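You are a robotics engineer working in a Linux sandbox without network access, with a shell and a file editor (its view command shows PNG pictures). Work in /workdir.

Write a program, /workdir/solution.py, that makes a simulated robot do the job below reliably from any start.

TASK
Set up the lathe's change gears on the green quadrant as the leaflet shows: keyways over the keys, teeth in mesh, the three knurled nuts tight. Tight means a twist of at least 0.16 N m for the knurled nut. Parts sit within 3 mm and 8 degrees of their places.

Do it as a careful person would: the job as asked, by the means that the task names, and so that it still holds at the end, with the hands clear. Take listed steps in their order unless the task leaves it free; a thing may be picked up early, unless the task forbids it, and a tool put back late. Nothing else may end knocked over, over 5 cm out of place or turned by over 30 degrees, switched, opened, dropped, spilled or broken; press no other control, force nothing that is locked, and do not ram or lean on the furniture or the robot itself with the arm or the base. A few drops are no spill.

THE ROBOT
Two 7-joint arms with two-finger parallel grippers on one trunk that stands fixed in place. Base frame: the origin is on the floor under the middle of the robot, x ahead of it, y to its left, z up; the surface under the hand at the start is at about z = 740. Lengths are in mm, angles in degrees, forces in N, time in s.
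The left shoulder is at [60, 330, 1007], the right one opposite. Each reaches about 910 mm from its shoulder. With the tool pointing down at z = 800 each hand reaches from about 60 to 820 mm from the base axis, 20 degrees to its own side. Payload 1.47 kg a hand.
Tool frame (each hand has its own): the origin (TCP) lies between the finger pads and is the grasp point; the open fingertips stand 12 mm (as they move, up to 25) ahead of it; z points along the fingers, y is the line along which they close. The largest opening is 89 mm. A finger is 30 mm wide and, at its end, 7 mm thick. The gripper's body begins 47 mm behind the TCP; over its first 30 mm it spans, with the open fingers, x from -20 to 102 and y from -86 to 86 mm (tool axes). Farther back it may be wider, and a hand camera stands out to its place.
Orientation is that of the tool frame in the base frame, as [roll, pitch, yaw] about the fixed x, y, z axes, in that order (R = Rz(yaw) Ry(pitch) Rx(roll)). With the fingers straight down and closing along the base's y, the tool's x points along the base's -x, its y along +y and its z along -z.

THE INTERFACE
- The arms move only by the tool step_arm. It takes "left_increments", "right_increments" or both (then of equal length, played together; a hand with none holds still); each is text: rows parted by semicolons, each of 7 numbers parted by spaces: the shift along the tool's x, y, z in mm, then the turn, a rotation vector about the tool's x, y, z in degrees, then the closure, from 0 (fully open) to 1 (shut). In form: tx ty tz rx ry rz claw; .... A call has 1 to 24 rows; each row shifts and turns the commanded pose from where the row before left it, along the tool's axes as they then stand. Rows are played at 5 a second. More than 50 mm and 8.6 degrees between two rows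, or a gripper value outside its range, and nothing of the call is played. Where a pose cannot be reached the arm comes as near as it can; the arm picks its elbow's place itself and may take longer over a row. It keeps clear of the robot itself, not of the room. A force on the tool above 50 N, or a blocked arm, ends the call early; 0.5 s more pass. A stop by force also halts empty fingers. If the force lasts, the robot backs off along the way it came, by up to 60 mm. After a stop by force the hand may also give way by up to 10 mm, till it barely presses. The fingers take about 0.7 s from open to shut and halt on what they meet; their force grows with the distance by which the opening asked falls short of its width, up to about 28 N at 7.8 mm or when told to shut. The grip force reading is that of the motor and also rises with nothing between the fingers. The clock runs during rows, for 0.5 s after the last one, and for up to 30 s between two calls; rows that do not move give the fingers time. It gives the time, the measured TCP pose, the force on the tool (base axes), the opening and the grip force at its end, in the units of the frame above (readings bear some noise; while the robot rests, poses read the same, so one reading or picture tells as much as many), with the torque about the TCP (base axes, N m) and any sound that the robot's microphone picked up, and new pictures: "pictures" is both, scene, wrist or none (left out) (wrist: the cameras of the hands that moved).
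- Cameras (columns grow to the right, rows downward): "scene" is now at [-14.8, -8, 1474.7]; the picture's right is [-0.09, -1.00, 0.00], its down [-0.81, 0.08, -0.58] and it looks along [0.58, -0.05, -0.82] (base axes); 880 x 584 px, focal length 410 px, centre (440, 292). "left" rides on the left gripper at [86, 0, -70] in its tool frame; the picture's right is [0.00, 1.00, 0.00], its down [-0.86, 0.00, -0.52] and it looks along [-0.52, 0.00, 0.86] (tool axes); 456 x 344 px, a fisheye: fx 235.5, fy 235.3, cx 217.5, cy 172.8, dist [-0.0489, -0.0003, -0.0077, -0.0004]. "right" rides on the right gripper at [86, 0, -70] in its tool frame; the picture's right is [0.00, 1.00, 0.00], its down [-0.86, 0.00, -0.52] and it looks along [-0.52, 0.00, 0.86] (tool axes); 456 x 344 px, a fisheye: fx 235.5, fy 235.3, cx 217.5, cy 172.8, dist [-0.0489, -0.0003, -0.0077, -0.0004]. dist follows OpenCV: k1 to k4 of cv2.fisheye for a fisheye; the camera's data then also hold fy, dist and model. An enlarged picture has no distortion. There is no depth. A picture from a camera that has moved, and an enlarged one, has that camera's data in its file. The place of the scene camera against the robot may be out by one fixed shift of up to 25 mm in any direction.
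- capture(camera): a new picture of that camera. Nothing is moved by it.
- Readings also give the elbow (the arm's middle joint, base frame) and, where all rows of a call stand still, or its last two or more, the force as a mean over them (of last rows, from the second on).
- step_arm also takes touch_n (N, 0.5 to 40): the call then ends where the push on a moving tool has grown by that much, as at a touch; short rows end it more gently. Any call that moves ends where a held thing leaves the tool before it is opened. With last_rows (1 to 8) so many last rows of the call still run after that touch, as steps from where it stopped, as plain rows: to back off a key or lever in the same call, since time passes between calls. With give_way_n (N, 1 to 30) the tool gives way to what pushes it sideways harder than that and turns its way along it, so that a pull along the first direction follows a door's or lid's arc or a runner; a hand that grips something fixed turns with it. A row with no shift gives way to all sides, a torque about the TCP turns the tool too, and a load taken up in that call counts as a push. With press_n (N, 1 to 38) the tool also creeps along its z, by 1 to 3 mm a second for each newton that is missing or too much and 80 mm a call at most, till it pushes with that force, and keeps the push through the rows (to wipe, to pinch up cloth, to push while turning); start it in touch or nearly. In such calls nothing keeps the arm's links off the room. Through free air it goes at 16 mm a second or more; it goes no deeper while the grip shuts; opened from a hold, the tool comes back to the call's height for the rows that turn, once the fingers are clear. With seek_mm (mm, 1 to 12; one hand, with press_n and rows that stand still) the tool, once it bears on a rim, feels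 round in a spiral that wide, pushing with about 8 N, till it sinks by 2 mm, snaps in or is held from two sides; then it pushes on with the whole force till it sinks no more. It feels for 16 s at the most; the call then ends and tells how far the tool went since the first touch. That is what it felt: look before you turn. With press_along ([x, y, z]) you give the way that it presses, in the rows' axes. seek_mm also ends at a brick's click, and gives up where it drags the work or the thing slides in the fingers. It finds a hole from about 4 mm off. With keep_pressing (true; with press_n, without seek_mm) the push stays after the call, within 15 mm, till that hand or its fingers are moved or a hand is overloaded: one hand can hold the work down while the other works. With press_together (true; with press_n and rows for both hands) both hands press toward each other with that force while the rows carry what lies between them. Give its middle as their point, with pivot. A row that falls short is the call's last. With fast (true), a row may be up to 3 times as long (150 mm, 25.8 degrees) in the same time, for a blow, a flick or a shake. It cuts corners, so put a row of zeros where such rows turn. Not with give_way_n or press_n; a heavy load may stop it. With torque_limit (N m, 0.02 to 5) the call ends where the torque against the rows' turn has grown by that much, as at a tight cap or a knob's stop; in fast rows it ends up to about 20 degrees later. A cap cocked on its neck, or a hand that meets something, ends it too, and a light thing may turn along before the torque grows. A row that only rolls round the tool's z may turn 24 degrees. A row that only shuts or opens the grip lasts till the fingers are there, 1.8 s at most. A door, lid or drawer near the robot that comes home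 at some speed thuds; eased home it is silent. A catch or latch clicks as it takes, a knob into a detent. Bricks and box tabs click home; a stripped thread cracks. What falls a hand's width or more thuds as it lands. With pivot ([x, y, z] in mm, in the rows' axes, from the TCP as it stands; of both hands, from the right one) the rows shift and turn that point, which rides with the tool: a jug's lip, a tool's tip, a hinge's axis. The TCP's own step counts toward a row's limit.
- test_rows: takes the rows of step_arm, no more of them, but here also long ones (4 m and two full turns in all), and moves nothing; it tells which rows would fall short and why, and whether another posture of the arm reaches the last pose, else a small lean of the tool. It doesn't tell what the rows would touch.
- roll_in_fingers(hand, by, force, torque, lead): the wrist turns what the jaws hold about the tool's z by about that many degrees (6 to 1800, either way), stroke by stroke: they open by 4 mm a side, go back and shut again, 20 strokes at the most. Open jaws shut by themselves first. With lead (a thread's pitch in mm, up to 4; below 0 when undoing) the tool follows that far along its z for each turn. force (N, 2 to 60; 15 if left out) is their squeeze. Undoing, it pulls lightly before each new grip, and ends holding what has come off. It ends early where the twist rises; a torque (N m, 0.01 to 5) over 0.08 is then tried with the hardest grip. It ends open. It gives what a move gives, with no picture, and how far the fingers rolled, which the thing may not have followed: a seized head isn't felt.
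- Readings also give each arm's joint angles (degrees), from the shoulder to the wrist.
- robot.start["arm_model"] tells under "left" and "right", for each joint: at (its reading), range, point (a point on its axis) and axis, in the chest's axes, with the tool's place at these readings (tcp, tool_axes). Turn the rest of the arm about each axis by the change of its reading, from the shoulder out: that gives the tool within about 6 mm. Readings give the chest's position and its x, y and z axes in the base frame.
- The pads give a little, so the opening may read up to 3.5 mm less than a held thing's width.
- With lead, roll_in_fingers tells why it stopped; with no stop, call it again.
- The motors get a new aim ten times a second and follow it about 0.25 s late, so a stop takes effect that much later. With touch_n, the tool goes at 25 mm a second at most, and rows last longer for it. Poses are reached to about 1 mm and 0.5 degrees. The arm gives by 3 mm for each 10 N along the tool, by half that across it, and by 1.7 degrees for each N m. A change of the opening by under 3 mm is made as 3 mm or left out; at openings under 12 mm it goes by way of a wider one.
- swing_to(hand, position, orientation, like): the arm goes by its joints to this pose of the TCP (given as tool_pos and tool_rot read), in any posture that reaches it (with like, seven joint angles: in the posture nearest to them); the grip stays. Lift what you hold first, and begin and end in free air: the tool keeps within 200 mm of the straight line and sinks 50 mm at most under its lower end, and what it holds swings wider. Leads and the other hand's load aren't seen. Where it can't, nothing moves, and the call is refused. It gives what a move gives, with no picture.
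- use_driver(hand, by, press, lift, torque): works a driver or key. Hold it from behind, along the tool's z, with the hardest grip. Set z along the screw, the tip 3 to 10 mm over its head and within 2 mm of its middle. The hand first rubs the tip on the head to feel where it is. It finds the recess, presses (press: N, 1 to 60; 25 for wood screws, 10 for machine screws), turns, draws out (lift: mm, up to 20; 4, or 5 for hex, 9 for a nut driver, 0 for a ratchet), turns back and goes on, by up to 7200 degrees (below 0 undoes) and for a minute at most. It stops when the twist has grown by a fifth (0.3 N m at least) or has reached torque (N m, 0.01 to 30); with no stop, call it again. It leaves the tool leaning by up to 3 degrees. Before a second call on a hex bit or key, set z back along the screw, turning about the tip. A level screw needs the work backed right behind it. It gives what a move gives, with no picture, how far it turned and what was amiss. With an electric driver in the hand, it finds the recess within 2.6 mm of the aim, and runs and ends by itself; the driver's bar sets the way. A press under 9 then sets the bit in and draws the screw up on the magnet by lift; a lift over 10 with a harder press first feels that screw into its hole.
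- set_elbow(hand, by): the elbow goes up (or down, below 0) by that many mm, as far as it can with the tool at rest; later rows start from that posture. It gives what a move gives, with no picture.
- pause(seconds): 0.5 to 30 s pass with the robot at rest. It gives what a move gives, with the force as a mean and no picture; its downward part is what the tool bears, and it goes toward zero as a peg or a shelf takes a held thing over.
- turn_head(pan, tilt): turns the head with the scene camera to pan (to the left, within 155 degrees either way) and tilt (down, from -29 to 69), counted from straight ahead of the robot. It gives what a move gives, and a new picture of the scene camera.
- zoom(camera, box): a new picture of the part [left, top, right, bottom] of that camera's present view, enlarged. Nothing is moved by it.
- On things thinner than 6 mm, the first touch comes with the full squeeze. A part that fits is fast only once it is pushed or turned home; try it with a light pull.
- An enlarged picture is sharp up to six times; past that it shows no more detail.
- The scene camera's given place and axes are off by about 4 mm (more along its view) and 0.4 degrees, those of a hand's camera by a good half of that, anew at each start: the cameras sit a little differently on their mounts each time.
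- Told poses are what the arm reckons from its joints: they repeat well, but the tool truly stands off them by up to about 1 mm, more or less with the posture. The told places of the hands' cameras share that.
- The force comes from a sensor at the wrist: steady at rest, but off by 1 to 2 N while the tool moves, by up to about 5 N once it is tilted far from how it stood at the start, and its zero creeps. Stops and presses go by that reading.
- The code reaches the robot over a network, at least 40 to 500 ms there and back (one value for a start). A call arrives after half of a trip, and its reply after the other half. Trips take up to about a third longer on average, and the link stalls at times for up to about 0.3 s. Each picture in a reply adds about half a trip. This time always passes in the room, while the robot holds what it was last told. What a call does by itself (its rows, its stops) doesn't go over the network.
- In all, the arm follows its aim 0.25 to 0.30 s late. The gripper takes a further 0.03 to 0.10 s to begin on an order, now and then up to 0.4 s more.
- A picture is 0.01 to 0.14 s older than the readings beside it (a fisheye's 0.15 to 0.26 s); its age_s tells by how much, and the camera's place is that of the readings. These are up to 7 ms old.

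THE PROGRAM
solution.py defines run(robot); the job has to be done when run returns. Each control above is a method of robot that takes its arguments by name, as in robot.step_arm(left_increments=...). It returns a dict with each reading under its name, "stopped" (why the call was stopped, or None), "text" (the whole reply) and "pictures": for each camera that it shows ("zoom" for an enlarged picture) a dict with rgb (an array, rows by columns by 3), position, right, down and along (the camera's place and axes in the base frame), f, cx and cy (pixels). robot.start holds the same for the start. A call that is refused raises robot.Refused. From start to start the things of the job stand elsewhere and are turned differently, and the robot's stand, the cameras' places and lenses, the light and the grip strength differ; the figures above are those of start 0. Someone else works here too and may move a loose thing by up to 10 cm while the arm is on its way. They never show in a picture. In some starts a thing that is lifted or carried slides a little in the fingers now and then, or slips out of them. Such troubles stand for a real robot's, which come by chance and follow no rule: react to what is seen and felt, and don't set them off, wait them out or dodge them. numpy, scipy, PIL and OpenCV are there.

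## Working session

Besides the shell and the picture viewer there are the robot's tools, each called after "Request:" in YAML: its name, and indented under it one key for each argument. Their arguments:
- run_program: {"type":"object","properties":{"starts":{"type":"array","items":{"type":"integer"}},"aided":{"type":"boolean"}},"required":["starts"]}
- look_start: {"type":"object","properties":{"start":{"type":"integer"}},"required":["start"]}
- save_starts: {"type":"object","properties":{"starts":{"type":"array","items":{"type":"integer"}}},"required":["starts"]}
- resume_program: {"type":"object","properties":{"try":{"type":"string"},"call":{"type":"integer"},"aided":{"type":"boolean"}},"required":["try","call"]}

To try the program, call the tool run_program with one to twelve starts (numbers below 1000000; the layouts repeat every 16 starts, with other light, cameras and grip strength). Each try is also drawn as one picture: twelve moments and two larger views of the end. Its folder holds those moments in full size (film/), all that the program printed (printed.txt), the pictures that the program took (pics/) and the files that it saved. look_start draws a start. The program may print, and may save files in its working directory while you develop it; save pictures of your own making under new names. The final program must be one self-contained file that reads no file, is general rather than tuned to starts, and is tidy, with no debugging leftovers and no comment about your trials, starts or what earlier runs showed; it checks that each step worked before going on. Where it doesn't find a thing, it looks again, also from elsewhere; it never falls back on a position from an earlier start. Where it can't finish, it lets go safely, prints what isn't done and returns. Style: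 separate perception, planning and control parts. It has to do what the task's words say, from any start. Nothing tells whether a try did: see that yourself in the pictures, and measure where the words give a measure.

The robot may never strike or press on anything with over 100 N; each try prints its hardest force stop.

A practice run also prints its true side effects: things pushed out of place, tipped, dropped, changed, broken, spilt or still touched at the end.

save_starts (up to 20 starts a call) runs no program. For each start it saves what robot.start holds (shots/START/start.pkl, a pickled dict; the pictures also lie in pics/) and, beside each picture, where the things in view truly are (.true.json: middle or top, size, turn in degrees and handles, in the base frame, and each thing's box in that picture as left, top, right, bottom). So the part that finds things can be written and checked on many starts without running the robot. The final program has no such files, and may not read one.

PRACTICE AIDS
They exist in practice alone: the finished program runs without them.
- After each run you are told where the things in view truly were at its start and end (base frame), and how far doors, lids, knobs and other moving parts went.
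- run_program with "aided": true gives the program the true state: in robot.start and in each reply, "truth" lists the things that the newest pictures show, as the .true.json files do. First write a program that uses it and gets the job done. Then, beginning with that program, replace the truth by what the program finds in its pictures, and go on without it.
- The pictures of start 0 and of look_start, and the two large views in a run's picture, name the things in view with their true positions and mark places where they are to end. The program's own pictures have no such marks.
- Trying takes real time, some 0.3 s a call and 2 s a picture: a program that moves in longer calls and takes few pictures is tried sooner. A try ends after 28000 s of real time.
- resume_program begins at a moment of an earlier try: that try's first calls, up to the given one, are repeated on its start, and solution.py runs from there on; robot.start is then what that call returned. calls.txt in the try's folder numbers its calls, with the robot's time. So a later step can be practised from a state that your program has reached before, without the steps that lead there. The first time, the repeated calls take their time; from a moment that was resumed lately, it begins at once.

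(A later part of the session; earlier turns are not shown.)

```bash
cd /workdir && cat src/a_head.py src/b_measures.py src/c_geometry.py src/d_fit.py src/e_shapes.py
```

```text
"""Sets up the lathe's change gears on the quadrant, as the leaflet shows.

The file has five parts: measures, geometry, perception, planning and control.
Lengths are in mm, angles in degrees, forces in N; places are in the robot's base frame.
"""
import itertools
import math
from contextlib import suppress
from dataclasses import dataclass, field
from functools import cached_property, lru_cache, partial

import cv2
import numpy as np
from scipy import ndimage, optimize
from scipy.spatial.transform import Rotation

# ======================================================================================================
# Measures of the kit and of the robot
# ======================================================================================================

TABLE, BOARD_TOP, PEG_SEAT, QUADRANT_TOP, STUD_TOP = 740.0, 754.0, 761.0, 768.0, 800.0

# The board's own frame: the origin in the middle of its top, x to the front, y toward the FEED end.
BOARD_HALF = (100.0, 255.0)
QUADRANT_MIDDLE, QUADRANT_HALF, FRAME_HALF = (25.0, 0.0), (24.0, 85.0), (34.0, 95.0)
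STUD_SPOTS = ((25.0, -43.2), (25.0, 0.0), (25.0, 44.3))
WASHER_SPOT = (25.0, -74.0)
GEAR_PEGS = ((-40, -205), (-45, -115), (-62, -35), (-62, 35), (-45, 125), (-40, 205))
SMALL_PEGS = ((55, -225), (55, -173), (55, -121), (55, 122), (55, 176), (55, 230))
LEAFLET_SLOPE, LEAFLET_HEIGHT = 2.1, 270.0
WOOD_COLOUR, TABLE_COLOUR = (200, 168, 118), (98, 121, 100)

DRAWN_KEYS = (0.0, 0.0, 7.5)  # how far the leaflet turns each key from the front, so that the teeth mesh
THREAD_PITCH, TIGHT_TORQUE, TIGHTENING_TORQUE = 1.25, 0.16, 0.24

FULL_OPENING, FINGER_HALF_WIDTH = 88.8, 15.0


def fingertip(opening):
    """How far the fingertips stand ahead of the tool's origin."""
    return float(np.interp(opening, [0, 18, 31, 44, 62, FULL_OPENING], [24.0, 24.9, 24.7, 23.5, 20.5, 12.2]))


# ======================================================================================================
# Geometry
# ======================================================================================================

X, Y, Z = np.eye(3)


def unit(v):
    return v / (np.linalg.norm(v, axis=-1, keepdims=True) + 1e-12)


def wrap(angle, period=360.0):
    return (angle + period / 2) % period - period / 2


def turn(axis, angle):
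    """The rotation by an angle about a unit axis."""
    a = math.radians(angle)
    k = np.array([[0, -axis[2], axis[1]], [axis[2], 0, -axis[0]], [-axis[1], axis[0], 0]])
    return np.eye(3) + math.sin(a) * k + (1 - math.cos(a)) * k @ k


def turn_vector(rot):
    return Rotation.from_matrix(rot).as_rotvec(degrees=True)


def turn_by(vector):
    return Rotation.from_rotvec(vector, degrees=True).as_matrix()


def turn_onto(a, b):
    """The shortest rotation that takes the unit vector a to b."""
    axis = np.cross(a, b)
    if np.linalg.norm(axis) < 1e-9:
        axis = np.cross(a, X if abs(a[0]) < 0.9 else Y)
    return turn(unit(axis), angle_between(a, b))


def angle_between(a, b):
    return math.degrees(math.acos(np.clip(a @ b, -1, 1)))


def bearing(v):
    return math.degrees(math.atan2(v[1], v[0]))


def level(angle):
    """The level unit vector of that bearing."""
    return turn(Z, angle)[:, 0]


@dataclass
class Pose:
    p: np.ndarray
    R: np.ndarray = field(default_factory=lambda: np.eye(3))

    def __matmul__(self, other):
        return Pose(self.p + self.R @ other.p, self.R @ other.R)

    def inverse(self):
        return Pose(-self.R.T @ self.p, self.R.T)

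    def apply(self, points):
        return np.asarray(points, float) @ self.R.T + self.p

    def local(self, points):
        return (np.asarray(points, float) - self.p) @ self.R

    def shifted(self, by):
        return Pose(self.p + by, self.R)

    def turned(self, rot, about):
        return Pose(about + rot @ (self.p - about), rot @ self.R)

    @property
    def axis(self):
        return self.R[:, 2]

    @property
    def tilt(self):
        return angle_between(self.axis, Z)

    @property
    def heading(self):
        """The bearing of the x axis: of a part's key or keyway, or of a hand's camera."""
        return bearing(turn_onto(self.axis, math.copysign(1, self.axis[2]) * Z) @ self.R[:, 0])


def rim(radius, z=0.0, around=(0, 0)):
    a = np.linspace(0, 2 * math.pi, 20, endpoint=False)
    return np.c_[around[0] + radius * np.cos(a), around[1] + radius * np.sin(a), 0 * a + z]


def rectangle(half, z=0.0, around=(0, 0)):
    return np.array([(around[0] + i * half[0], around[1] + j * half[1], z) for i in (-1, 1) for j in (-1, 1)])

# ======================================================================================================
# Perception: pictures, shapes, and the fit of a shape to the edges in pictures
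# ======================================================================================================

class View:
    """A picture without distortion, and the place of its camera (x right, y down, z along the view)."""

    def __init__(self, rgb, camera, f, centre, screens=()):
        self.rgb, self.camera, self.f, self.centre = rgb, camera, f, np.array(centre, float)
        self.screens = list(screens)  # (pose, half sizes) of boxes that hide what is behind them
        self.fields = {}

    @classmethod
    def of(cls, picture, camera=None, screens=()):
        return cls(picture["rgb"], camera or told_camera(picture), picture["f"],
                   (picture["cx"] - 0.5, picture["cy"] - 0.5), screens)

    @cached_property
    def smooth(self):
        return cv2.GaussianBlur(np.sqrt(self.rgb.astype(np.float32) + 8), (0, 0), 1.0)

    def around(self, point, radius):
        """The part of the picture that shows a ball of that radius."""
        half, size = radius * self.scale(point), np.array(self.rgb.shape[1::-1])
        left, top = np.clip(self.project(point) - half, 0, size - 8).astype(int)
        crop = self.rgb[top:top + int(2 * half) + 8, left:left + int(2 * half) + 8]
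        return View(crop, self.camera, self.f, self.centre - [left, top], self.screens)

    def moved(self, by):
        """The same picture, with its camera's place put through that pose."""
        return View(self.rgb, by @ self.camera, self.f, self.centre, [(by @ box, half) for box, half in self.screens])

    def project(self, points):
        q = self.camera.local(points)
        return self.centre + self.f * q[..., :2] / np.maximum(q[..., 2:], 1.0)

    def on_plane(self, pixels, z):
        """Where the rays through these pixels meet the level plane at height z."""
        q = (np.asarray(pixels, float) - self.centre) / self.f
        rays = np.concatenate([q, np.ones_like(q[..., :1])], -1) @ self.camera.R.T
        return self.camera.p + rays * ((z - self.camera.p[2]) / rays[..., 2:])

    def scale(self, point):
        """Pixels to the millimetre at that point."""
        return self.f / self.camera.local(point)[2]

    def inside(self, pixels, margin=2):
        height, width = self.rgb.shape[:2]
        return np.all((pixels > margin) & (pixels < [width - 1 - margin, height - 1 - margin]), -1)

    def sample(self, pixels, image=None):
        pixels = np.asarray(pixels, np.float32)
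        return cv2.remap(self.rgb if image is None else image, pixels[..., 0], pixels[..., 1],
                         cv2.INTER_LINEAR, borderMode=cv2.BORDER_REPLICATE)

    def edge_field(self, shrink):
        """The shrunken picture's edges as complex numbers: twice their direction, and a size of 0 to 1."""
        if shrink not in self.fields:
            small = cv2.resize(self.smooth, None, fx=1 / shrink, fy=1 / shrink, interpolation=cv2.INTER_AREA)
            small = cv2.GaussianBlur(small, (0, 0), 0.6)
            g = (cv2.Sobel(small, -1, 1, 0) + 1j * cv2.Sobel(small, -1, 0, 1)) / 8
            power = (abs(g) ** 2).sum(2)
            around = cv2.GaussianBlur(power, (0, 0), 2.0)
            self.fields[shrink] = ((g * g).sum(2) / (power + 0.5 * around + EDGE_FLOOR ** 2)).astype(np.complex64)
        return self.fields[shrink]


EDGE_FLOOR = 0.2  # the colour slope (roots of grey values a pixel) that counts as half an edge


def told_camera(picture):
    axes = np.array([picture["right"], picture["down"], picture["along"]], float).T
    return Pose(np.array(picture["position"], float), Rotation.from_matrix(axes).as_matrix())


def stitch(whole, tiles, enlargement=4.5):
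    """One sharp view, made of a picture and of enlarged parts of it."""
    base = cv2.resize(whole.rgb, None, fx=enlargement, fy=enlargement, interpolation=cv2.INTER_CUBIC)
    view = View(base.copy(), whole.camera, whole.f * enlargement, (whole.centre + 0.5) * enlargement - 0.5)
    for tile in tiles:
        scale = view.f / tile.f
        warp = np.c_[scale * np.eye(2), view.centre - scale * tile.centre]
        beneath = cv2.warpAffine(base, warp, tile.rgb.shape[1::-1], flags=cv2.WARP_INVERSE_MAP)
        matched = np.clip(tile.rgb * (beneath.mean((0, 1)) / tile.rgb.mean((0, 1))), 0, 255).astype(np.uint8)
        cv2.warpAffine(matched, warp, base.shape[1::-1], view.rgb, cv2.INTER_LINEAR, cv2.BORDER_TRANSPARENT)
    return view


def slab(start, ray, low, high):
    """The stretch of each ray that lies between two planes."""
    ray = np.where(abs(ray) < 1e-9, 1e-9, ray)
    a, b = (low - start) / ray, (high - start) / ray
    return np.minimum(a, b), np.maximum(a, b)


def tube(start, ray, radius):
    """The stretch of each ray that lies within a radius of the z axis."""
    a = (ray[:, :2] ** 2).sum(1) + 1e-12
    b = (start[:, :2] * ray[:, :2]).sum(1) / a
    square = b * b - ((start[:, :2] ** 2).sum(1) - radius ** 2) / a
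    half = np.sign(square) * np.sqrt(abs(square))
    return -b - half, -b + half


def behind_box(points, eye, centre, half):
    near, far = slab(points - centre, eye - points, -half, half)
    return np.maximum(near.max(1), 0) < np.minimum(far.min(1), 1)


class Shape:
    """A part turned about its z axis, foot at z = 0, key or keyway toward +x.

    solids: (outer radius, bore radius, bottom, top); rings: (radius, height) of its circular edges;
    lines: the ends of its straight edges; blocks: (centre, half sizes) of what stands out from it;
    smooth: those of the solids whose outlines show.
    """
    SPACING, SKIN = 0.9, 0.2

    def __init__(self, solids, rings, lines=(), blocks=(), smooth=None):
        self.solids, self.smooth = solids, solids if smooth is None else smooth
        self.rings, self.lines = rings, np.array(lines, float).reshape(-1, 2, 3)
        self.blocks = [(np.array(c, float), np.array(h, float)) for c, h in blocks]
        self.height = max([s[3] for s in solids], default=0.0)
        self.radius = max([s[0] for s in solids] + [math.hypot(*end[:2]) for line in lines for end in line])
        self.middle = Z * self.height / 2
        points, tangents, round_ = [], [], []
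        for radius, z in rings:
            a = np.linspace(0, 2 * math.pi, int(2 * math.pi * radius / self.SPACING), endpoint=False)
            points += list(np.c_[radius * np.cos(a), radius * np.sin(a), 0 * a + z])
            tangents += list(np.c_[-np.sin(a), np.cos(a), 0 * a])
            round_ += [True] * len(a)
        for a, b in self.lines:
            n = max(3, int(np.linalg.norm(b - a) / self.SPACING))
            points += list(a + np.outer((np.arange(n) + 0.5) / n, b - a))
            tangents += [unit(b - a)] * n
            round_ += [False] * n
        self.points, self.tangents, self.round = np.array(points), np.array(tangents), np.array(round_)

    @classmethod
    def stacked(cls, layers):
        """One shape made of several on the same axis; layers: each shape and the height of its foot."""
        return cls([(r, bore, low + z, high + z) for shape, z in layers for r, bore, low, high in shape.solids],
                   [(r, height + z) for shape, z in layers for r, height in shape.rings],
                   [line + z * Z for shape, z in layers for line in shape.lines],
                   [(centre + z * Z, half) for shape, z in layers for centre, half in shape.blocks],
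                   [(r, bore, low + z, high + z) for shape, z in layers for r, bore, low, high in shape.smooth])

    def depth(self, rot):
        """How far the part, so turned, reaches below its middle."""
        sine = math.hypot(*rot[:2, 2])
        return max(s[0] * sine - (z - self.height / 2) * rot[2, 2] for s in self.solids for z in s[2:])

    def centred(self, middle, rot):
        return Pose(middle - rot @ self.middle, rot)

    def limbs(self, eye):
        """Points on the outlines of the part's cylinders, as seen from the eye."""
        points, distance, toward = [np.zeros((0, 3))], math.hypot(*eye[:2]), math.atan2(eye[1], eye[0])
        for radius, _, bottom, top in self.smooth:
            if distance > 1.5 * radius:
                z = np.arange(bottom + 0.4, top, self.SPACING / max(0.3, distance / np.linalg.norm(eye)))
                for a in toward + math.acos(radius / distance) * np.array([1, -1]):
                    points.append(np.c_[0 * z + radius * math.cos(a), 0 * z + radius * math.sin(a), z])
        return np.concatenate(points)

    def hides(self, points, eye):
        """Which of these points the part hides from the eye (both in the part's own frame)."""
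        rays, hidden = eye - points, np.zeros(len(points), bool)
        for radius, bore, bottom, top in self.solids:
            z0, z1 = slab(points[:, 2], rays[:, 2], bottom + self.SKIN, top - self.SKIN)
            r0, r1 = tube(points, rays, radius - self.SKIN)
            h0, h1 = tube(points, rays, bore + self.SKIN)
            near, far = np.maximum(np.maximum(z0, r0), 0), np.minimum(z1, r1)
            hidden |= (near < far) & ~((h0 <= near) & (far <= h1))
        for centre, half in self.blocks:
            hidden |= behind_box(points, eye, centre, half - self.SKIN)
        return hidden

    def edges(self, pose, view, which="all", others=()):
        """The edges that the view shows: their points, pixels, and normals in the picture."""
        eye = pose.local(view.camera.p)
        keep = {"all": slice(None), "round": self.round, "lines": ~self.round}[which]
        limbs = self.limbs(eye) if which != "lines" else np.zeros((0, 3))
        points = np.concatenate([self.points[keep], limbs])
        tangents = np.concatenate([self.tangents[keep], np.tile(Z, (len(limbs), 1))])
        seen = ~self.hides(points, eye) & (abs((tangents * unit(eye - points)).sum(1)) < 0.97)
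        points, tangents = pose.apply(points[seen]), tangents[seen] @ pose.R.T
        pixels = view.project(points)
        seen = view.inside(pixels)
        for box, half in view.screens:
            seen &= ~behind_box(box.local(points), box.local(view.camera.p), 0, half)
        for shape, at in others:
            seen &= ~shape.hides(at.local(points), at.local(view.camera.p))
        along = unit(view.project(points + 0.1 * tangents) - pixels)
        return points[seen], pixels[seen], np.c_[-along[:, 1], along[:, 0]][seen]


def feel_edges(view, pixels, normals, spread):
    """For each edge point: how far along its normal the picture's edge lies, how sure that is, how well it fits."""
    reach = int(min(3 * spread, 24)) + 2
    steps = np.arange(-reach - 1, reach + 2, dtype=np.float32)
    line = pixels[:, None] + steps[:, None] * normals[:, None]
    side = 1.5 * np.c_[normals[:, 1], -normals[:, 0]][:, None]
    left, middle, right = (view.sample(line + k * side, view.smooth) for k in (-1, 0, 1))
    colours = (left + middle + right) / 3
    across = (((colours[:, 2:] - colours[:, :-2]) / 2) ** 2).sum(2)
    along = (((right - left)[:, 1:-1] / 3) ** 2).sum(2)
    slope = np.sqrt(across)
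    a, b, c = slope[:, :-2], slope[:, 1:-1], slope[:, 2:]
    peak = (b > a) & (b >= c)
    offsets = steps[2:-2] + np.where(peak, 0.5 * (a - c) / np.minimum(a - 2 * b + c, -1e-6), 0)
    strength = peak * (across / (across + 6 * along + EDGE_FLOOR ** 2))[:, 1:-1]
    weights = strength * np.exp(-0.5 * (offsets / spread) ** 2)
    total = weights.sum(1)
    return (weights * offsets).sum(1) / (total + 1e-9), total / (total + 0.25), weights.max(1)


@dataclass
class Fit:
    pose: Pose
    quality: float   # the share of the shape's edges that the pictures show
    evidence: float  # edges shown less edges missed: for choosing between poses


def assess(shape, pose, views, which="all", others=(), tolerance=0.25):
    marks = [np.zeros(0)]
    for view in views:
        _, pixels, normals = shape.edges(pose, view, which, others)
        if len(pixels):
            marks.append(feel_edges(view, pixels, normals, max(tolerance * view.scale(pose.p), 0.8))[2])
    marks = np.concatenate(marks)
    return Fit(pose, marks.mean() if len(marks) else 0.0, (marks - 0.3).sum() / len(views))


def refine(shape, pose, views, play=(9, 9, 9, 30, 30, 30), which="all", others=(), start=0.8, prior=None):
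    """Draws the shape onto the pictures' edges. play: how far off the prior pose may be, in mm and degrees."""
    prior, stiffness = prior or pose, 1 / np.array(play, float) ** 2
    for spread in np.geomspace(start, 0.16, 9):
        middle = pose.apply(shape.middle)
        off = np.r_[middle - prior.apply(shape.middle), turn_vector(pose.R @ prior.R.T)]
        lhs, rhs = np.diag(stiffness), -stiffness * off
        for view in views:
            points, pixels, normals = shape.edges(pose, view, which, others)
            if len(points) < 4:
                continue
            scale = view.scale(middle)
            offsets, sure, _ = feel_edges(view, pixels, normals, max(spread * scale, 0.8))
            q = view.camera.local(points)
            slopes = np.c_[normals, -(normals * q[:, :2]).sum(1) / q[:, 2]] * (view.f / q[:, 2:]) @ view.camera.R.T
            rows = np.c_[slopes, np.radians(np.cross(points - middle, slopes))]
            weights = sure / (0.5 * scale) ** 2
            lhs, rhs = lhs + rows.T @ (rows * weights[:, None]), rhs + rows.T @ (weights * offsets)
        step = np.linalg.solve(lhs, rhs)
        pose = pose.turned(turn_by(step[3:]), middle).shifted(step[:3])
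    return assess(shape, pose, views, which, others)


def search(shape, poses, view, reach, which="round", keep=5, grain=0.5):
    """Slides each pose over the picture by up to reach mm; gives the best few, moved at their own height."""
    shrink = round(max(1.0, view.scale(poses[0].p) * grain), 1)
    field_ = view.edge_field(shrink)
    span = int(reach * view.scale(poses[0].p) / shrink) + 1
    windows = np.lib.stride_tricks.sliding_window_view(np.pad(field_, span + 1), (2 * span + 1, 2 * span + 1))
    found = []
    for pose in poses:
        _, pixels, normals = shape.edges(pose, view, which)
        if len(pixels) < 10:
            continue
        u, v = np.rint((pixels + 0.5) / shrink - 0.5).astype(int).T + 1
        wanted = ((normals[:, 0] - 1j * normals[:, 1]) ** 2).astype(np.complex64)
        scores = np.tensordot(wanted, windows[v, u], 1).real / len(u) ** 0.75
        row, column = np.unravel_index(scores.argmax(), scores.shape)
        middle = pose.apply(shape.middle)
        moved = view.on_plane(view.project(middle) + shrink * np.array([column - span, row - span]), middle[2])
        found.append((scores.max(), pose.shifted(moved - middle)))
    return [pose for _, pose in sorted(found, key=lambda f: -f[0])[:keep]]


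# ======================================================================================================
# Perception: the kit's parts
# ======================================================================================================

def mirrored(lines):
    return [[(x, side * y, z) for x, y, z in line] for line in lines for side in (1, -1)]


KEYWAY = mirrored([[(x, y, z), (10.5, 2.3, z)] for x, y in ((8.6, 2.3), (10.5, 0)) for z in (0, 10)])
KEY_TOP = mirrored([[(10.2, 2, 19.9), (10.2, 0.35, 23)], [(7.75, 2, 19.9), (10.2, 2, 19.9)],
                    [(8, 0.35, 23), (10.2, 0.35, 23)]])


def keyed_ring(solids, rings=(), teeth=()):
    bore = [(9.0, 10), (8.15, 9.15), (9.0, 0), (8.15, 0.85)]
    return Shape(solids, bore + list(rings), KEYWAY + list(teeth), smooth=[] if teeth else None)


def gear_shape(n):
    """A gear of module 2; one tooth stands a quarter turn on from the keyway."""
    tooth = np.array(mirrored([[(n - 2.3, 1.25, 0), (n + 2, 0.05, 0.5)], [(n - 2.3, 1.25, 10), (n + 2, 0.05, 9.5)]]))
    teeth = [line for k in range(n) for line in tooth @ turn(Z, 90 + 360 * k / n).T]
    return keyed_ring([(n + 0.5, 8.15, 1.2, 8.8), (n - 2.8, 9.0, 0, 10)], teeth=teeth)


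def board_shape():
    (x, y), thickness = BOARD_HALF, BOARD_TOP - TABLE
    corners = [(x, y), (-x, y), (-x, -y), (x, -y), (x, y)]
    lines = [[(*a, z), (*b, z)] for a, b in zip(corners, corners[1:]) for z in (0, -thickness)]
    return Shape([], [], lines, [((0, 0, -thickness / 2), (x, y, thickness / 2))])


BOARD_SHAPE = board_shape()
STUD_SHAPE = Shape([(5, 0, 0, 22.5), (4, 0, 23.2, 31.1), (2.9, 0, 31.9, 32)], [(2.9, 32), (5, 22.5), (4, 23.3)])
BUSH_SHAPE = Shape(
    [(11, 5.15, 0, 3), (8, 5.15, 3, 22.6), (7.25, 5.15, 22.6, 24)],
    [(11, 0), (11, 3), (8, 3), (8, 22.6), (7.25, 24), (5.15, 24), (6.15, 0)],
    KEY_TOP + mirrored([[(x, 2, 3), (x, 2, 19.9)] for x in (7.75, 10.2)]),
    [((8.9, 0, 11.4), (1.3, 2, 8.5))])
NUT_SHAPE = Shape([(9.6, 4.5, 0, 5), (12.45, 4.5, 5, 15)],
                  [(12.45, 15), (4.5, 15), (12.45, 5), (9.6, 5), (9.6, 0), (4.9, 0)])
COLLAR_SHAPE = keyed_ring([(12.5, 9.0, 0, 10), (12, 8.15, 0.85, 9.15)], [(12.5, 10), (12.5, 0)])


@dataclass(eq=False)
class Kind:
    name: str
    shape: Shape
    colour: tuple  # the ranges of red over green, of blue over green, and of green
    width: float   # across the surface that the pads take
    band: tuple    # the heights between which that surface runs
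    rests: tuple   # the tilts at which it can lie on a table
    teeth: int = 0

    @property
    def is_ring(self):
        """Gears and collars: they have a keyway, and are the same either way up."""
        return self.band == RING_BAND

    @cached_property
    def key(self):
        """The part's shape with only the edges that tell where its key or keyway is."""
        return Shape(self.shape.solids, [], KEYWAY if self.is_ring else KEY_TOP, self.shape.blocks, [])

    def coloured(self, rgb):
        red, green, blue = np.moveaxis(rgb + 1.0, -1, 0)
        tests = [(low < v) & (v < high) for v, (low, high) in zip((red / green, blue / green, green), self.colour)]
        return np.all(tests, 0)


def gear(name, teeth, colour):
    return Kind(name, gear_shape(teeth), colour, 2 * teeth + 4, RING_BAND, (0,), teeth)


RING_BAND = (0.5, 9.5)
STEEL = ((0.9, 1.14), (0.82, 1.15), (70, 999))
BUSH = Kind("keyed bush", BUSH_SHAPE, ((0.95, 1.6), (0, 0.47), (35, 999)), 16.0, (3, 22.6), (0, 99, 180))
NUT = Kind("knurled nut", NUT_SHAPE, STEEL, 24.8, (5, 15), (0, 58, 90, 180))
COLLAR = Kind("collar", COLLAR_SHAPE, ((2.2, 999), (0, 9), (0, 999)), 25.0, RING_BAND, (0, 90))
STEEL_GEAR = gear("16-tooth steel gear", 16, STEEL)
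IRON_GEAR = gear("27-tooth iron gear", 27, ((0.85, 1.3), (0.72, 1.3), (0, 95)))
WHITE_GEAR = gear("20-tooth white gear", 20, ((0.9, 1.14), (0.82, 1.15), (130, 999)))
BLUE_GEAR = gear("24-tooth blue gear", 24, ((0, 0.9), (1.3, 9), (0, 999)))


@dataclass(frozen=True)
class Step:
    kind: Kind
    stud: int    # counted from the SPINDLE end
    foot: float  # the height of the part's foot there

    def __str__(self):
        return f"{self.kind.name} on stud {self.stud + 1}"


STEPS = [Step(BUSH, 0, 768), Step(BUSH, 1, 768), Step(BUSH, 2, 768),
         Step(STEEL_GEAR, 0, 771), Step(COLLAR, 2, 771),
         Step(IRON_GEAR, 1, 771),
         Step(COLLAR, 0, 781), Step(WHITE_GEAR, 1, 781),
         Step(BLUE_GEAR, 2, 781),
         Step(NUT, 0, 792), Step(NUT, 1, 792), Step(NUT, 2, 792)]


@lru_cache(None)
def stack_shape(steps):
    """A stud with the parts of those steps on it."""
    return Shape.stacked([(STUD_SHAPE, 0)] + [(step.kind.shape, step.foot - QUADRANT_TOP) for step in steps])


@dataclass(eq=False)
class Part:
    kind: Kind
    pose: Pose
    score: float = 1.0  # how sure it is that the part is there
    doubt: float = 0.0  # how far it may be from its pose

    @property
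    def middle(self):
        return self.pose.apply(self.kind.shape.middle)

    @property
    def upright(self):
        return self.pose.tilt < 6

    def moved(self, by):
        return Part(self.kind, by @ self.pose, self.score, self.doubt)

    def outline(self):
        """For each of the part's solids, points on the rims of its two ends."""
        shape = self.kind.shape
        return [self.pose.apply(np.r_[rim(radius + self.doubt, bottom), rim(radius + self.doubt, top)])
                for radius, _, bottom, top in ([(shape.radius, 0, 0, shape.height)] if self.kind.teeth else shape.solids)]
```

```bash
cd /workdir && cat src/f_bench.py src/g_close.py
```

```text
# ======================================================================================================
# Perception: the bench
# ======================================================================================================

MAP_CORNER, MAP_SIZE = np.array([120, -680]), (900, 1280)  # maps have a cell a millimetre, rows along x
MAP_CELLS = np.stack(np.indices(MAP_SIZE, np.float32), -1) + MAP_CORNER.astype(np.float32)
LEAST_SCORE, SURVEY_DOUBT = 0.2, 3.0
CLUTTER_HEIGHT = 200.0  # taken for whatever else lies on the table


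def cell(points):
    index = np.rint(np.asarray(points)[..., :2] - MAP_CORNER).astype(int)
    return np.clip(index[..., 0], 0, MAP_SIZE[0] - 1), np.clip(index[..., 1], 0, MAP_SIZE[1] - 1)


def raise_to(heights, points):
    """Raises the map under these points' hull to the highest of them."""
    outline = np.c_[cell(points)[::-1]].astype(np.int32)
    left, top, width, height = cv2.boundingRect(outline)
    patch = cv2.fillConvexPoly(np.zeros((height, width), np.float32), cv2.convexHull(outline - np.int32([left, top])),
                               float(points[:, 2].max()))
    window = heights[top:top + height, left:left + width]
    np.maximum(window, patch, out=window)


def orthophoto(view, z):
    """The picture laid onto the map at height z, and which cells it shows."""
    pixels = view.project(np.dstack([MAP_CELLS, np.full(MAP_SIZE, z)]))
    return view.sample(pixels).astype(np.float32), view.inside(pixels)


def greenish(rgb):
    return (rgb[..., 1] > 1.06 * rgb[..., 0]) & (rgb[..., 1] > 0.97 * rgb[..., 2]) & (rgb[..., 1] > 30)


def opened(mask, size):
    return cv2.morphologyEx(mask.astype(np.uint8), cv2.MORPH_OPEN, np.ones((size, size), np.uint8))


def closed(mask, size):
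    return cv2.morphologyEx(mask.astype(np.uint8), cv2.MORPH_CLOSE, np.ones((size, size), np.uint8))


def patches(mask, least, most=math.inf):
    """The mask's connected patches with an area in that range, largest first."""
    count, labels, stats, _ = cv2.connectedComponentsWithStats(mask.astype(np.uint8))
    areas = stats[:, cv2.CC_STAT_AREA]
    return [labels == k for k in sorted(range(1, count), key=lambda k: -areas[k]) if least < areas[k] < most]


def fit_board(view, guess):
    """The board's pose as that camera has it; its height shows the camera's error."""
    for start in (7, 3, 1):
        fit = refine(BOARD_SHAPE, guess, [view], (30, 30, 30, 0.2, 0.2, 5), start=start)
        guess = fit.pose
    return fit


def find_board(view):
    """Finds the board by the green quadrant on it; None if the picture doesn't show it."""
    rgb, shown = orthophoto(view, QUADRANT_TOP - 5)
    fits = []
    for patch in patches(opened(closed(greenish(rgb) & shown, 3), 7), 4000, 16000):
        middle, sides, angle = cv2.minAreaRect(np.argwhere(patch).astype(np.float32))
        if 140 < max(sides) < 200:
            across = angle + (90 if sides[0] > sides[1] else 0)
            for heading in (across, across + 180):
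                origin = np.r_[middle + MAP_CORNER, BOARD_TOP] - QUADRANT_MIDDLE[0] * level(heading)
                fits.append(fit_board(view, Pose(origin, turn(Z, heading))))
    best = max(fits, key=lambda fit: fit.quality, default=None)
    return best.pose if best and best.quality > 0.3 else None


class Bench:
    """What stands where on the table."""

    def __init__(self, board):
        self.place_board(board)
        self.done = []       # the steps whose parts sit right on their studs
        self.mounted = None  # the part that is on its stud, but not yet found to sit right
        self.loose = []      # the other parts
        self.table = np.ones(MAP_SIZE, bool)
        self.leaflet = self.clutter = np.zeros(MAP_SIZE, np.float32)

    def place_board(self, board):
        """A stud's pose is at its foot, and turns with the key of its bush."""
        self.board = board
        self.studs = [board @ Pose(np.r_[spot, QUADRANT_TOP - BOARD_TOP]) for spot in STUD_SPOTS]

    def place_stud(self, index, pose):
        """Notes where a stud was seen; the quadrant has play in its frame, and the others move with it."""
        self.studs = [stud.shifted(pose.p - self.studs[index].p) for stud in self.studs]
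        self.studs[index] = pose

    def complete(self, step):
        """Notes that the mounted part sits as that step wants it."""
        pose, self.mounted = self.mounted.pose, None
        heading = self.studs[step.stud].heading if step.kind is NUT else pose.heading
        self.place_stud(step.stud, Pose(np.r_[pose.p[:2], QUADRANT_TOP], turn(Z, heading)))
        self.done.append(step)

    def seat(self, step):
        return self.studs[step.stud].shifted((step.foot - QUADRANT_TOP) * Z)

    def stack(self, index):
        return stack_shape(tuple(step for step in self.done if step.stud == index))

    def stacks(self, but=None):
        return [(self.stack(k), stud) for k, stud in enumerate(self.studs) if k != but]

    def parts(self, kind):
        return [part for part in self.loose if part.kind is kind]

    def is_fixture(self, part):
        """Whether what was taken for a loose part is a stud with its parts, or the quadrant's own washer."""
        places = [stud.p for stud in self.studs] + [self.board.apply(np.r_[WASHER_SPOT, 0])]
        return any(np.linalg.norm((part.middle - place)[:2]) < 13 for place in places)

    def peg_under(self, point, within=8):
        """The board's spot of the gear peg at this place, or None."""
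        spot = self.board.local(point)[:2]
        return next((np.r_[peg, 0] for peg in GEAR_PEGS if np.linalg.norm(spot - peg) < within), None)

    def floor(self, point):
        """The height of the surface that a part at this place stands on."""
        spot = self.board.local(point)[:2]
        if self.peg_under(point) is not None:
            return PEG_SEAT
        if np.all(abs(spot - QUADRANT_MIDDLE) < QUADRANT_HALF):
            return QUADRANT_TOP
        return BOARD_TOP if np.all(abs(spot) < BOARD_HALF) else TABLE

    def floors(self, point, within):
        return sorted({self.floor(p) for p in [point, *rim(within / 2, 0, point), *rim(within, 0, point)]})

    def heights(self, without=None):
        """A map of the top of everything but one part."""
        heights = TABLE + np.maximum(self.leaflet, self.clutter)
        fixed = [rectangle(BOARD_HALF), rectangle(FRAME_HALF, 8, QUADRANT_MIDDLE),
                 rectangle(QUADRANT_HALF, QUADRANT_TOP - BOARD_TOP, QUADRANT_MIDDLE), rim(10, 19, WASHER_SPOT)]
        fixed += [rim(r, z, peg) for peg in GEAR_PEGS for r, z in ((10, PEG_SEAT - BOARD_TOP), (7, 11))]
        outlines = [self.board.apply(points) for points in fixed + [rim(4.5, 8, peg) for peg in SMALL_PEGS]]
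        outlines += [stud.apply(rim(5, STUD_SHAPE.height)) for stud in self.studs]
        for part in self.loose + [self.mounted] + [Part(step.kind, self.seat(step)) for step in self.done]:
            outlines += part.outline() if part and part is not without else []
        for points in outlines:
            raise_to(heights, points)
        return heights

    def balanced(self, view, z):
        """The orthophoto, with the light's colour taken out, and the cells that it shows."""
        rgb, shown = orthophoto(view, z)
        on_board = np.all(abs(self.board.local(np.dstack([MAP_CELLS, np.zeros(MAP_SIZE)]))[..., :2]) < BOARD_HALF, -1)
        wood = on_board & shown
        known, colour = (wood, WOOD_COLOUR) if wood.sum() > 15000 else (shown & greenish(rgb), TABLE_COLOUR)
        return rgb * (colour / np.median(rgb[known], 0) if known.any() else 1), shown

    def map_table(self, view):
        """Notes the table's outline, the leaflet and whatever else stands about."""
        rgb, shown = self.balanced(view, TABLE)
        green = opened(greenish(rgb) & shown, 9)
        known = np.r_[np.argwhere(patches(green, 0)[0]), np.c_[cell(self.board.apply(rectangle(BOARD_HALF)))]]
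        outline = cv2.convexHull(known[:, ::-1].astype(np.int32))
        self.table = cv2.fillConvexPoly(np.zeros(MAP_SIZE, np.uint8), outline, 1) > 0
        spots = self.board.local(np.dstack([MAP_CELLS, np.zeros(MAP_SIZE)]))
        self.leaflet = leaflet_heights(WHITE_GEAR.coloured(rgb) & (spots[..., 0] < -BOARD_HALF[0]), spots)
        other = self.table & (green == 0) & np.any(abs(spots[..., :2]) > np.add(BOARD_HALF, 22), -1)
        other &= ndimage.maximum_filter(self.leaflet, 15) == 0
        self.clutter = np.zeros(MAP_SIZE, np.float32)
        for patch in patches(opened(other, 41), 3000):
            patch = ndimage.binary_dilation(patch, iterations=20, mask=other)
            inward = cv2.distanceTransform(patch.astype(np.uint8), cv2.DIST_L2, 3)
            self.clutter = np.maximum(self.clutter, patch * np.minimum(50 + 3 * inward, CLUTTER_HEIGHT))


def leaflet_heights(white, spots):
    """The leaflet as a ramp that rises from the near edge of the white patch behind the board."""
    for patch in patches(opened(closed(white, 5), 5), 8000)[:1]:
        back, side = -spots[patch][:, 0], np.rint(spots[patch][:, 1] / 5) * 5
        columns = np.unique(side)
        edge = np.array([back[side == column].min() for column in columns])
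        near = edge < np.median(edge) + 30
        line = optimize.least_squares(lambda c: c[0] + c[1] * columns[near] - edge[near], [np.median(edge), 0],
                                      loss="cauchy").x
        behind = -spots[..., 0] - line[0] - line[1] * spots[..., 1]
        within = (spots[..., 1] > columns[near].min() - 15) & (spots[..., 1] < columns[near].max() + 15)
        return (within * np.clip(LEAFLET_SLOPE * (behind + 2), 0, LEAFLET_HEIGHT)).astype(np.float32)
    return np.zeros(MAP_SIZE, np.float32)


def part_turns(kind, tilts, step):
    """The ways that a part can be turned at those tilts; a gear's teeth count, a key or keyway doesn't."""
    phases = np.arange(3) * 120 / kind.teeth if kind.teeth else [0]
    counts = [max(1, round(360 * math.sin(math.radians(tilt)) / step)) for tilt in tilts]
    return [turn(Z, 360 * k / n) @ turn(Y, tilt) @ turn(Z, phase)
            for tilt, n in zip(tilts, counts) for k in range(n) for phase in phases]


def edges_of(kind):
    """Which edges tell where a part is before the place of its key is known."""
    return "all" if kind.teeth else "round"


def resting_poses(kind, view, pixel, floors, turns):
    shape = kind.shape
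    return [shape.centred(view.on_plane(pixel, z + shape.depth(rot)), rot) for z in floors for rot in turns]


def sight_part(kind, view, pixel, bench):
    """The best fit of a resting part near that pixel of a distant picture."""
    shape, turns, fits = kind.shape, part_turns(kind, kind.rests, 24), []
    near = view.around(view.on_plane(pixel, BOARD_TOP), shape.radius + 30)
    for z in (PEG_SEAT, QUADRANT_TOP, BOARD_TOP, TABLE)[not kind.is_ring:]:
        if z in bench.floors(view.on_plane(pixel, z + shape.height / 2), 10):
            poses = resting_poses(kind, view, pixel, [z], turns)
            for pose in search(shape, poses, near, 8 + 0.3 * shape.radius, edges_of(kind), 3):
                fit = refine(shape, pose, [near], (4, 4, 0.1, 4, 4, 6), edges_of(kind))
                likely = 0.5 if bench.floor(fit.pose.apply(shape.middle)) != z else 1.3 if z == PEG_SEAT else 1.0
                fits.append((likely * fit.evidence, fit))
    return max(fits, key=lambda f: f[0], default=(0, None))[1]


def colour_share(kind, rgb, pose, view):
    """How much of the part's place in the balanced orthophoto has the part's colour."""
    middle = view.on_plane(view.project(pose.apply(kind.shape.middle)), BOARD_TOP)
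    inner = 11 if kind.teeth else 3
    points = np.concatenate([rim(r, 0, middle) for r in np.linspace(inner, kind.width / 2 - 2, 4)])
    return kind.coloured(rgb[cell(points)]).mean()


def find_parts(view, bench, kinds):
    """The loose parts of those kinds that a picture of the bench shows, the surest first."""
    rgb, shown = bench.balanced(view, BOARD_TOP)
    behind = cell(view.on_plane(view.project(np.dstack([MAP_CELLS, np.full(MAP_SIZE, BOARD_TOP)])), TABLE))
    free = bench.table & (ndimage.maximum_filter(bench.leaflet + bench.clutter, 9) == 0)
    free &= ndimage.maximum_filter(bench.leaflet, 161) < 220
    searched = (shown & free[behind]).astype(np.float32)
    taken = [bench.board.apply(np.r_[WASHER_SPOT, 16])] + [stud.p + 26 * Z for stud in bench.studs]
    taken += [bench.seat(step).apply(step.kind.shape.middle) for step in bench.done]
    for point in taken:
        cv2.circle(searched, [int(v) for v in cell(view.on_plane(view.project(point), BOARD_TOP))[::-1]], 13, 0, -1)
    found = []
    for kind in kinds:
        share = cv2.GaussianBlur(kind.coloured(rgb) * searched, (0, 0), 0.55 * kind.shape.radius)
        peaks = np.argwhere((share == ndimage.maximum_filter(share, 21)) & (share > 0.12))
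        for peak in sorted(peaks, key=lambda p: -share[tuple(p)])[:20]:
            fit = sight_part(kind, view, view.project(np.r_[peak + MAP_CORNER, BOARD_TOP]), bench)
            if fit and (bench.leaflet + bench.clutter)[cell(fit.pose.p)] < 15:
                score = fit.quality * min(1.0, 0.3 + 1.4 * colour_share(kind, rgb, fit.pose, view))
                found.append(Part(kind, fit.pose, score, SURVEY_DOUBT))
    parts = []
    for part in sorted(found, key=lambda p: -p.score):
        apart = [np.linalg.norm((part.middle - p.middle)[:2]) > 0.7 * (part.kind.shape.radius + p.kind.shape.radius)
                 for p in parts]
        if all(apart) and part.score > LEAST_SCORE and not bench.is_fixture(part):
            parts.append(part)
    return parts


# ======================================================================================================
# Perception: close views with a hand's camera
# ======================================================================================================

LEAST_QUALITY = 0.33


def fit_in_stereo(kind, views, poses, reach, others=(), keep=3):
    """Seeks the poses in each view, slides them along its ray to match the others, and gives the best fit."""
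    shape, which, fits = kind.shape, edges_of(kind), []
    for view in views:
        for pose in search(shape, poses(view), view, reach, which, keep):
            pose = refine(shape, pose, [view], (4, 4, 4, 10, 10, 6), which, others).pose
            ray = pose.apply(shape.middle) - view.camera.p
            rest = [other for other in views if other is not view]
            pose = max((pose.shifted(ray * rise / ray[2]) for rise in np.arange(-14, 14.1, 1.0)),
                       key=lambda p: assess(shape, p, rest, which, others, 0.45).evidence)
            fits.append(refine(shape, pose, views, which=which, others=others))
    return max(fits, key=lambda fit: fit.evidence, default=None)


def with_key(kind, pose, views, others=()):
    """The pose, turned about its axis to where the key or keyway is."""
    if kind is NUT:
        return pose
    poses = [Pose(pose.p, pose.R @ turn(Z, angle)) for angle in np.arange(0, 360, 360 / (kind.teeth or 120))]
    pose = max(poses, key=lambda p: assess(kind.key, p, views, others=others, tolerance=0.3).quality)
    return refine(kind.shape, pose, views, (1, 1, 1, 2, 2, 4), others=others, start=0.4).pose


def shows_colour(kind, pose, views):
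    """Tells the red collar from the steel nut, which is as wide, in any light."""
    shape = kind.shape
    points = pose.apply(np.concatenate([rim(kind.width / 2 - 1.5, z) for z in (shape.height / 2, shape.height)]))
    red, green, _ = np.median(np.concatenate([v.sample(v.project(points)[None])[0] for v in views]), 0) + 1.0
    return kind not in (NUT, COLLAR) or (red > 1.6 * green) == (kind is COLLAR)


def inspect(kind, views, place, floors, reach=26, others=()):
    """The part of that kind which two close views show near the place, or None."""
    best = None
    for tilts in ((0,), sorted({*kind.rests, 18, 36})):
        turns = part_turns(kind, tilts, 15)
        fit = fit_in_stereo(kind, views, lambda v: resting_poses(kind, v, v.project(place), floors, turns), reach,
                            others, 2 + len(tilts))
        best = fit if fit and (not best or fit.evidence > best.evidence) else best
        if best and best.quality > 0.45 and best.pose.tilt < 6:
            break
    if not best or best.quality < LEAST_QUALITY or not shows_colour(kind, best.pose, views):
        return None
    pose = best.pose
    if kind.is_ring and pose.tilt > 90:
        pose = pose.turned(turn(pose.R[:, 0], 180), pose.apply(kind.shape.middle))
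    return Part(kind, with_key(kind, pose, views, others), best.quality)


def fit_held(held, view):
    """Where the part sits in the fingers now; part and view are in the tool's frame."""
    shape, middle, fits = held.kind.shape, held.middle, []
    starts = [held.pose.turned(turn(Y, angle), middle).shifted(slid * Z) for angle in (0, -7, 7) for slid in (0, 2.5, 5)]
    for rank, pose in enumerate(starts + search(shape, starts[::3], view, 9, keep=2)):
        fit = refine(shape, pose, [view], (0.7, 0.4, 1.2, 0.4, 3, 3))
        fits.append((fit.evidence * (0.93 if rank else 1.0), fit))
    return max(fits, key=lambda f: f[0])[1]


def fit_stack(shape, pose, views, others, reach=5):
    """Where a stud with what is on it stands, and how its key is turned."""
    fits = [refine(shape, p, views, (3, 3, 0.02, 0.02, 0.02, 3), others=others, start=0.6)
            for p in [pose] + search(shape, [pose], views[0], reach, grain=0.35)]
    return max(fits, key=lambda fit: fit.evidence)


def fit_on_stud(step, stud, views, others):
    """The step's part as it sits on the stud, at whatever height; None if it isn't there."""
    kind, which = step.kind, edges_of(step.kind)
    poses = [Pose(np.r_[stud.p[:2], foot], stud.R @ rot)
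             for foot in np.arange(step.foot, STUD_TOP + 1, 1.0) for rot in part_turns(kind, (0,), 15)]
    poses.sort(key=lambda pose: -assess(kind.shape, pose, views, which, others, 0.6).evidence)
    best = max((refine(kind.shape, pose, views, (2, 2, 2, 3, 3, 5), which, others) for pose in poses[:5]),
               key=lambda fit: fit.evidence)
    if best.quality < LEAST_QUALITY or not shows_colour(kind, best.pose, views):
        return None
    return Part(kind, with_key(kind, best.pose, views, others), best.quality)


def fit_landmark(gear_part, view, reach):
    """A gear on its peg, as one view of a camera with unknown errors has it."""
    kind, pose = gear_part.kind, gear_part.pose
    poses = [Pose(pose.p + rise * Z, pose.R @ rot) for rot in part_turns(kind, (0,), 15) for rise in (-4, 0, 4)]
    fits = [refine(kind.shape, p, [view], (6, 6, 6, 1, 1, 4)) for p in search(kind.shape, poses, view, reach, "all", 3)]
    return max(fits, key=lambda fit: fit.evidence, default=Fit(pose, 0.0, 0.0))


def fit_camera(kind, sightings):
    """How a hand's camera sits off its told place, where the gear is, and by how much the sightings disagree."""
    first, marks = sightings[0][1], rim(kind.teeth, kind.shape.height)
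    pitch = 360 / kind.teeth
    seen = [view.project((pose @ Pose(np.zeros(3), turn(Z, pitch * round((first.heading - pose.heading) / pitch))))
                         .apply(marks)) for view, pose in sightings]

    def unpack(x):
        return Pose(x[:3], turn_by(x[3:6])), Pose(np.r_[first.p[:2] + x[6:8], PEG_SEAT], turn(Z, first.heading + x[8]))

    def misses(x):
        error, landmark = unpack(x)
        views = [View(v.rgb, v.camera @ error, v.f, v.centre) for v, _ in sightings]
        off = [(v.project(landmark.apply(marks)) - pixels) / v.scale(landmark.p) for v, pixels in zip(views, seen)]
        return np.r_[np.ravel(off) / 0.5, x[:3] / 3, x[3:6] / 0.25]

    found = optimize.least_squares(misses, np.zeros(9), loss="soft_l1")
    return *unpack(found.x), 0.5 * abs(found.fun[:-6]).max()


def board_through(spots, places, heading):
    """The board's pose that puts these spots of it at those places; one place leaves the heading as it is."""
    spots, places = np.array(spots), np.array(places)
    if np.linalg.norm(spots[-1] - spots[0]) > 150:
        heading = bearing(places[-1] - places[0]) - bearing(spots[-1] - spots[0])
    rot = turn(Z, heading)
    return Pose(np.r_[(places.mean(0) - rot @ spots.mean(0))[:2], BOARD_TOP], rot)
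```

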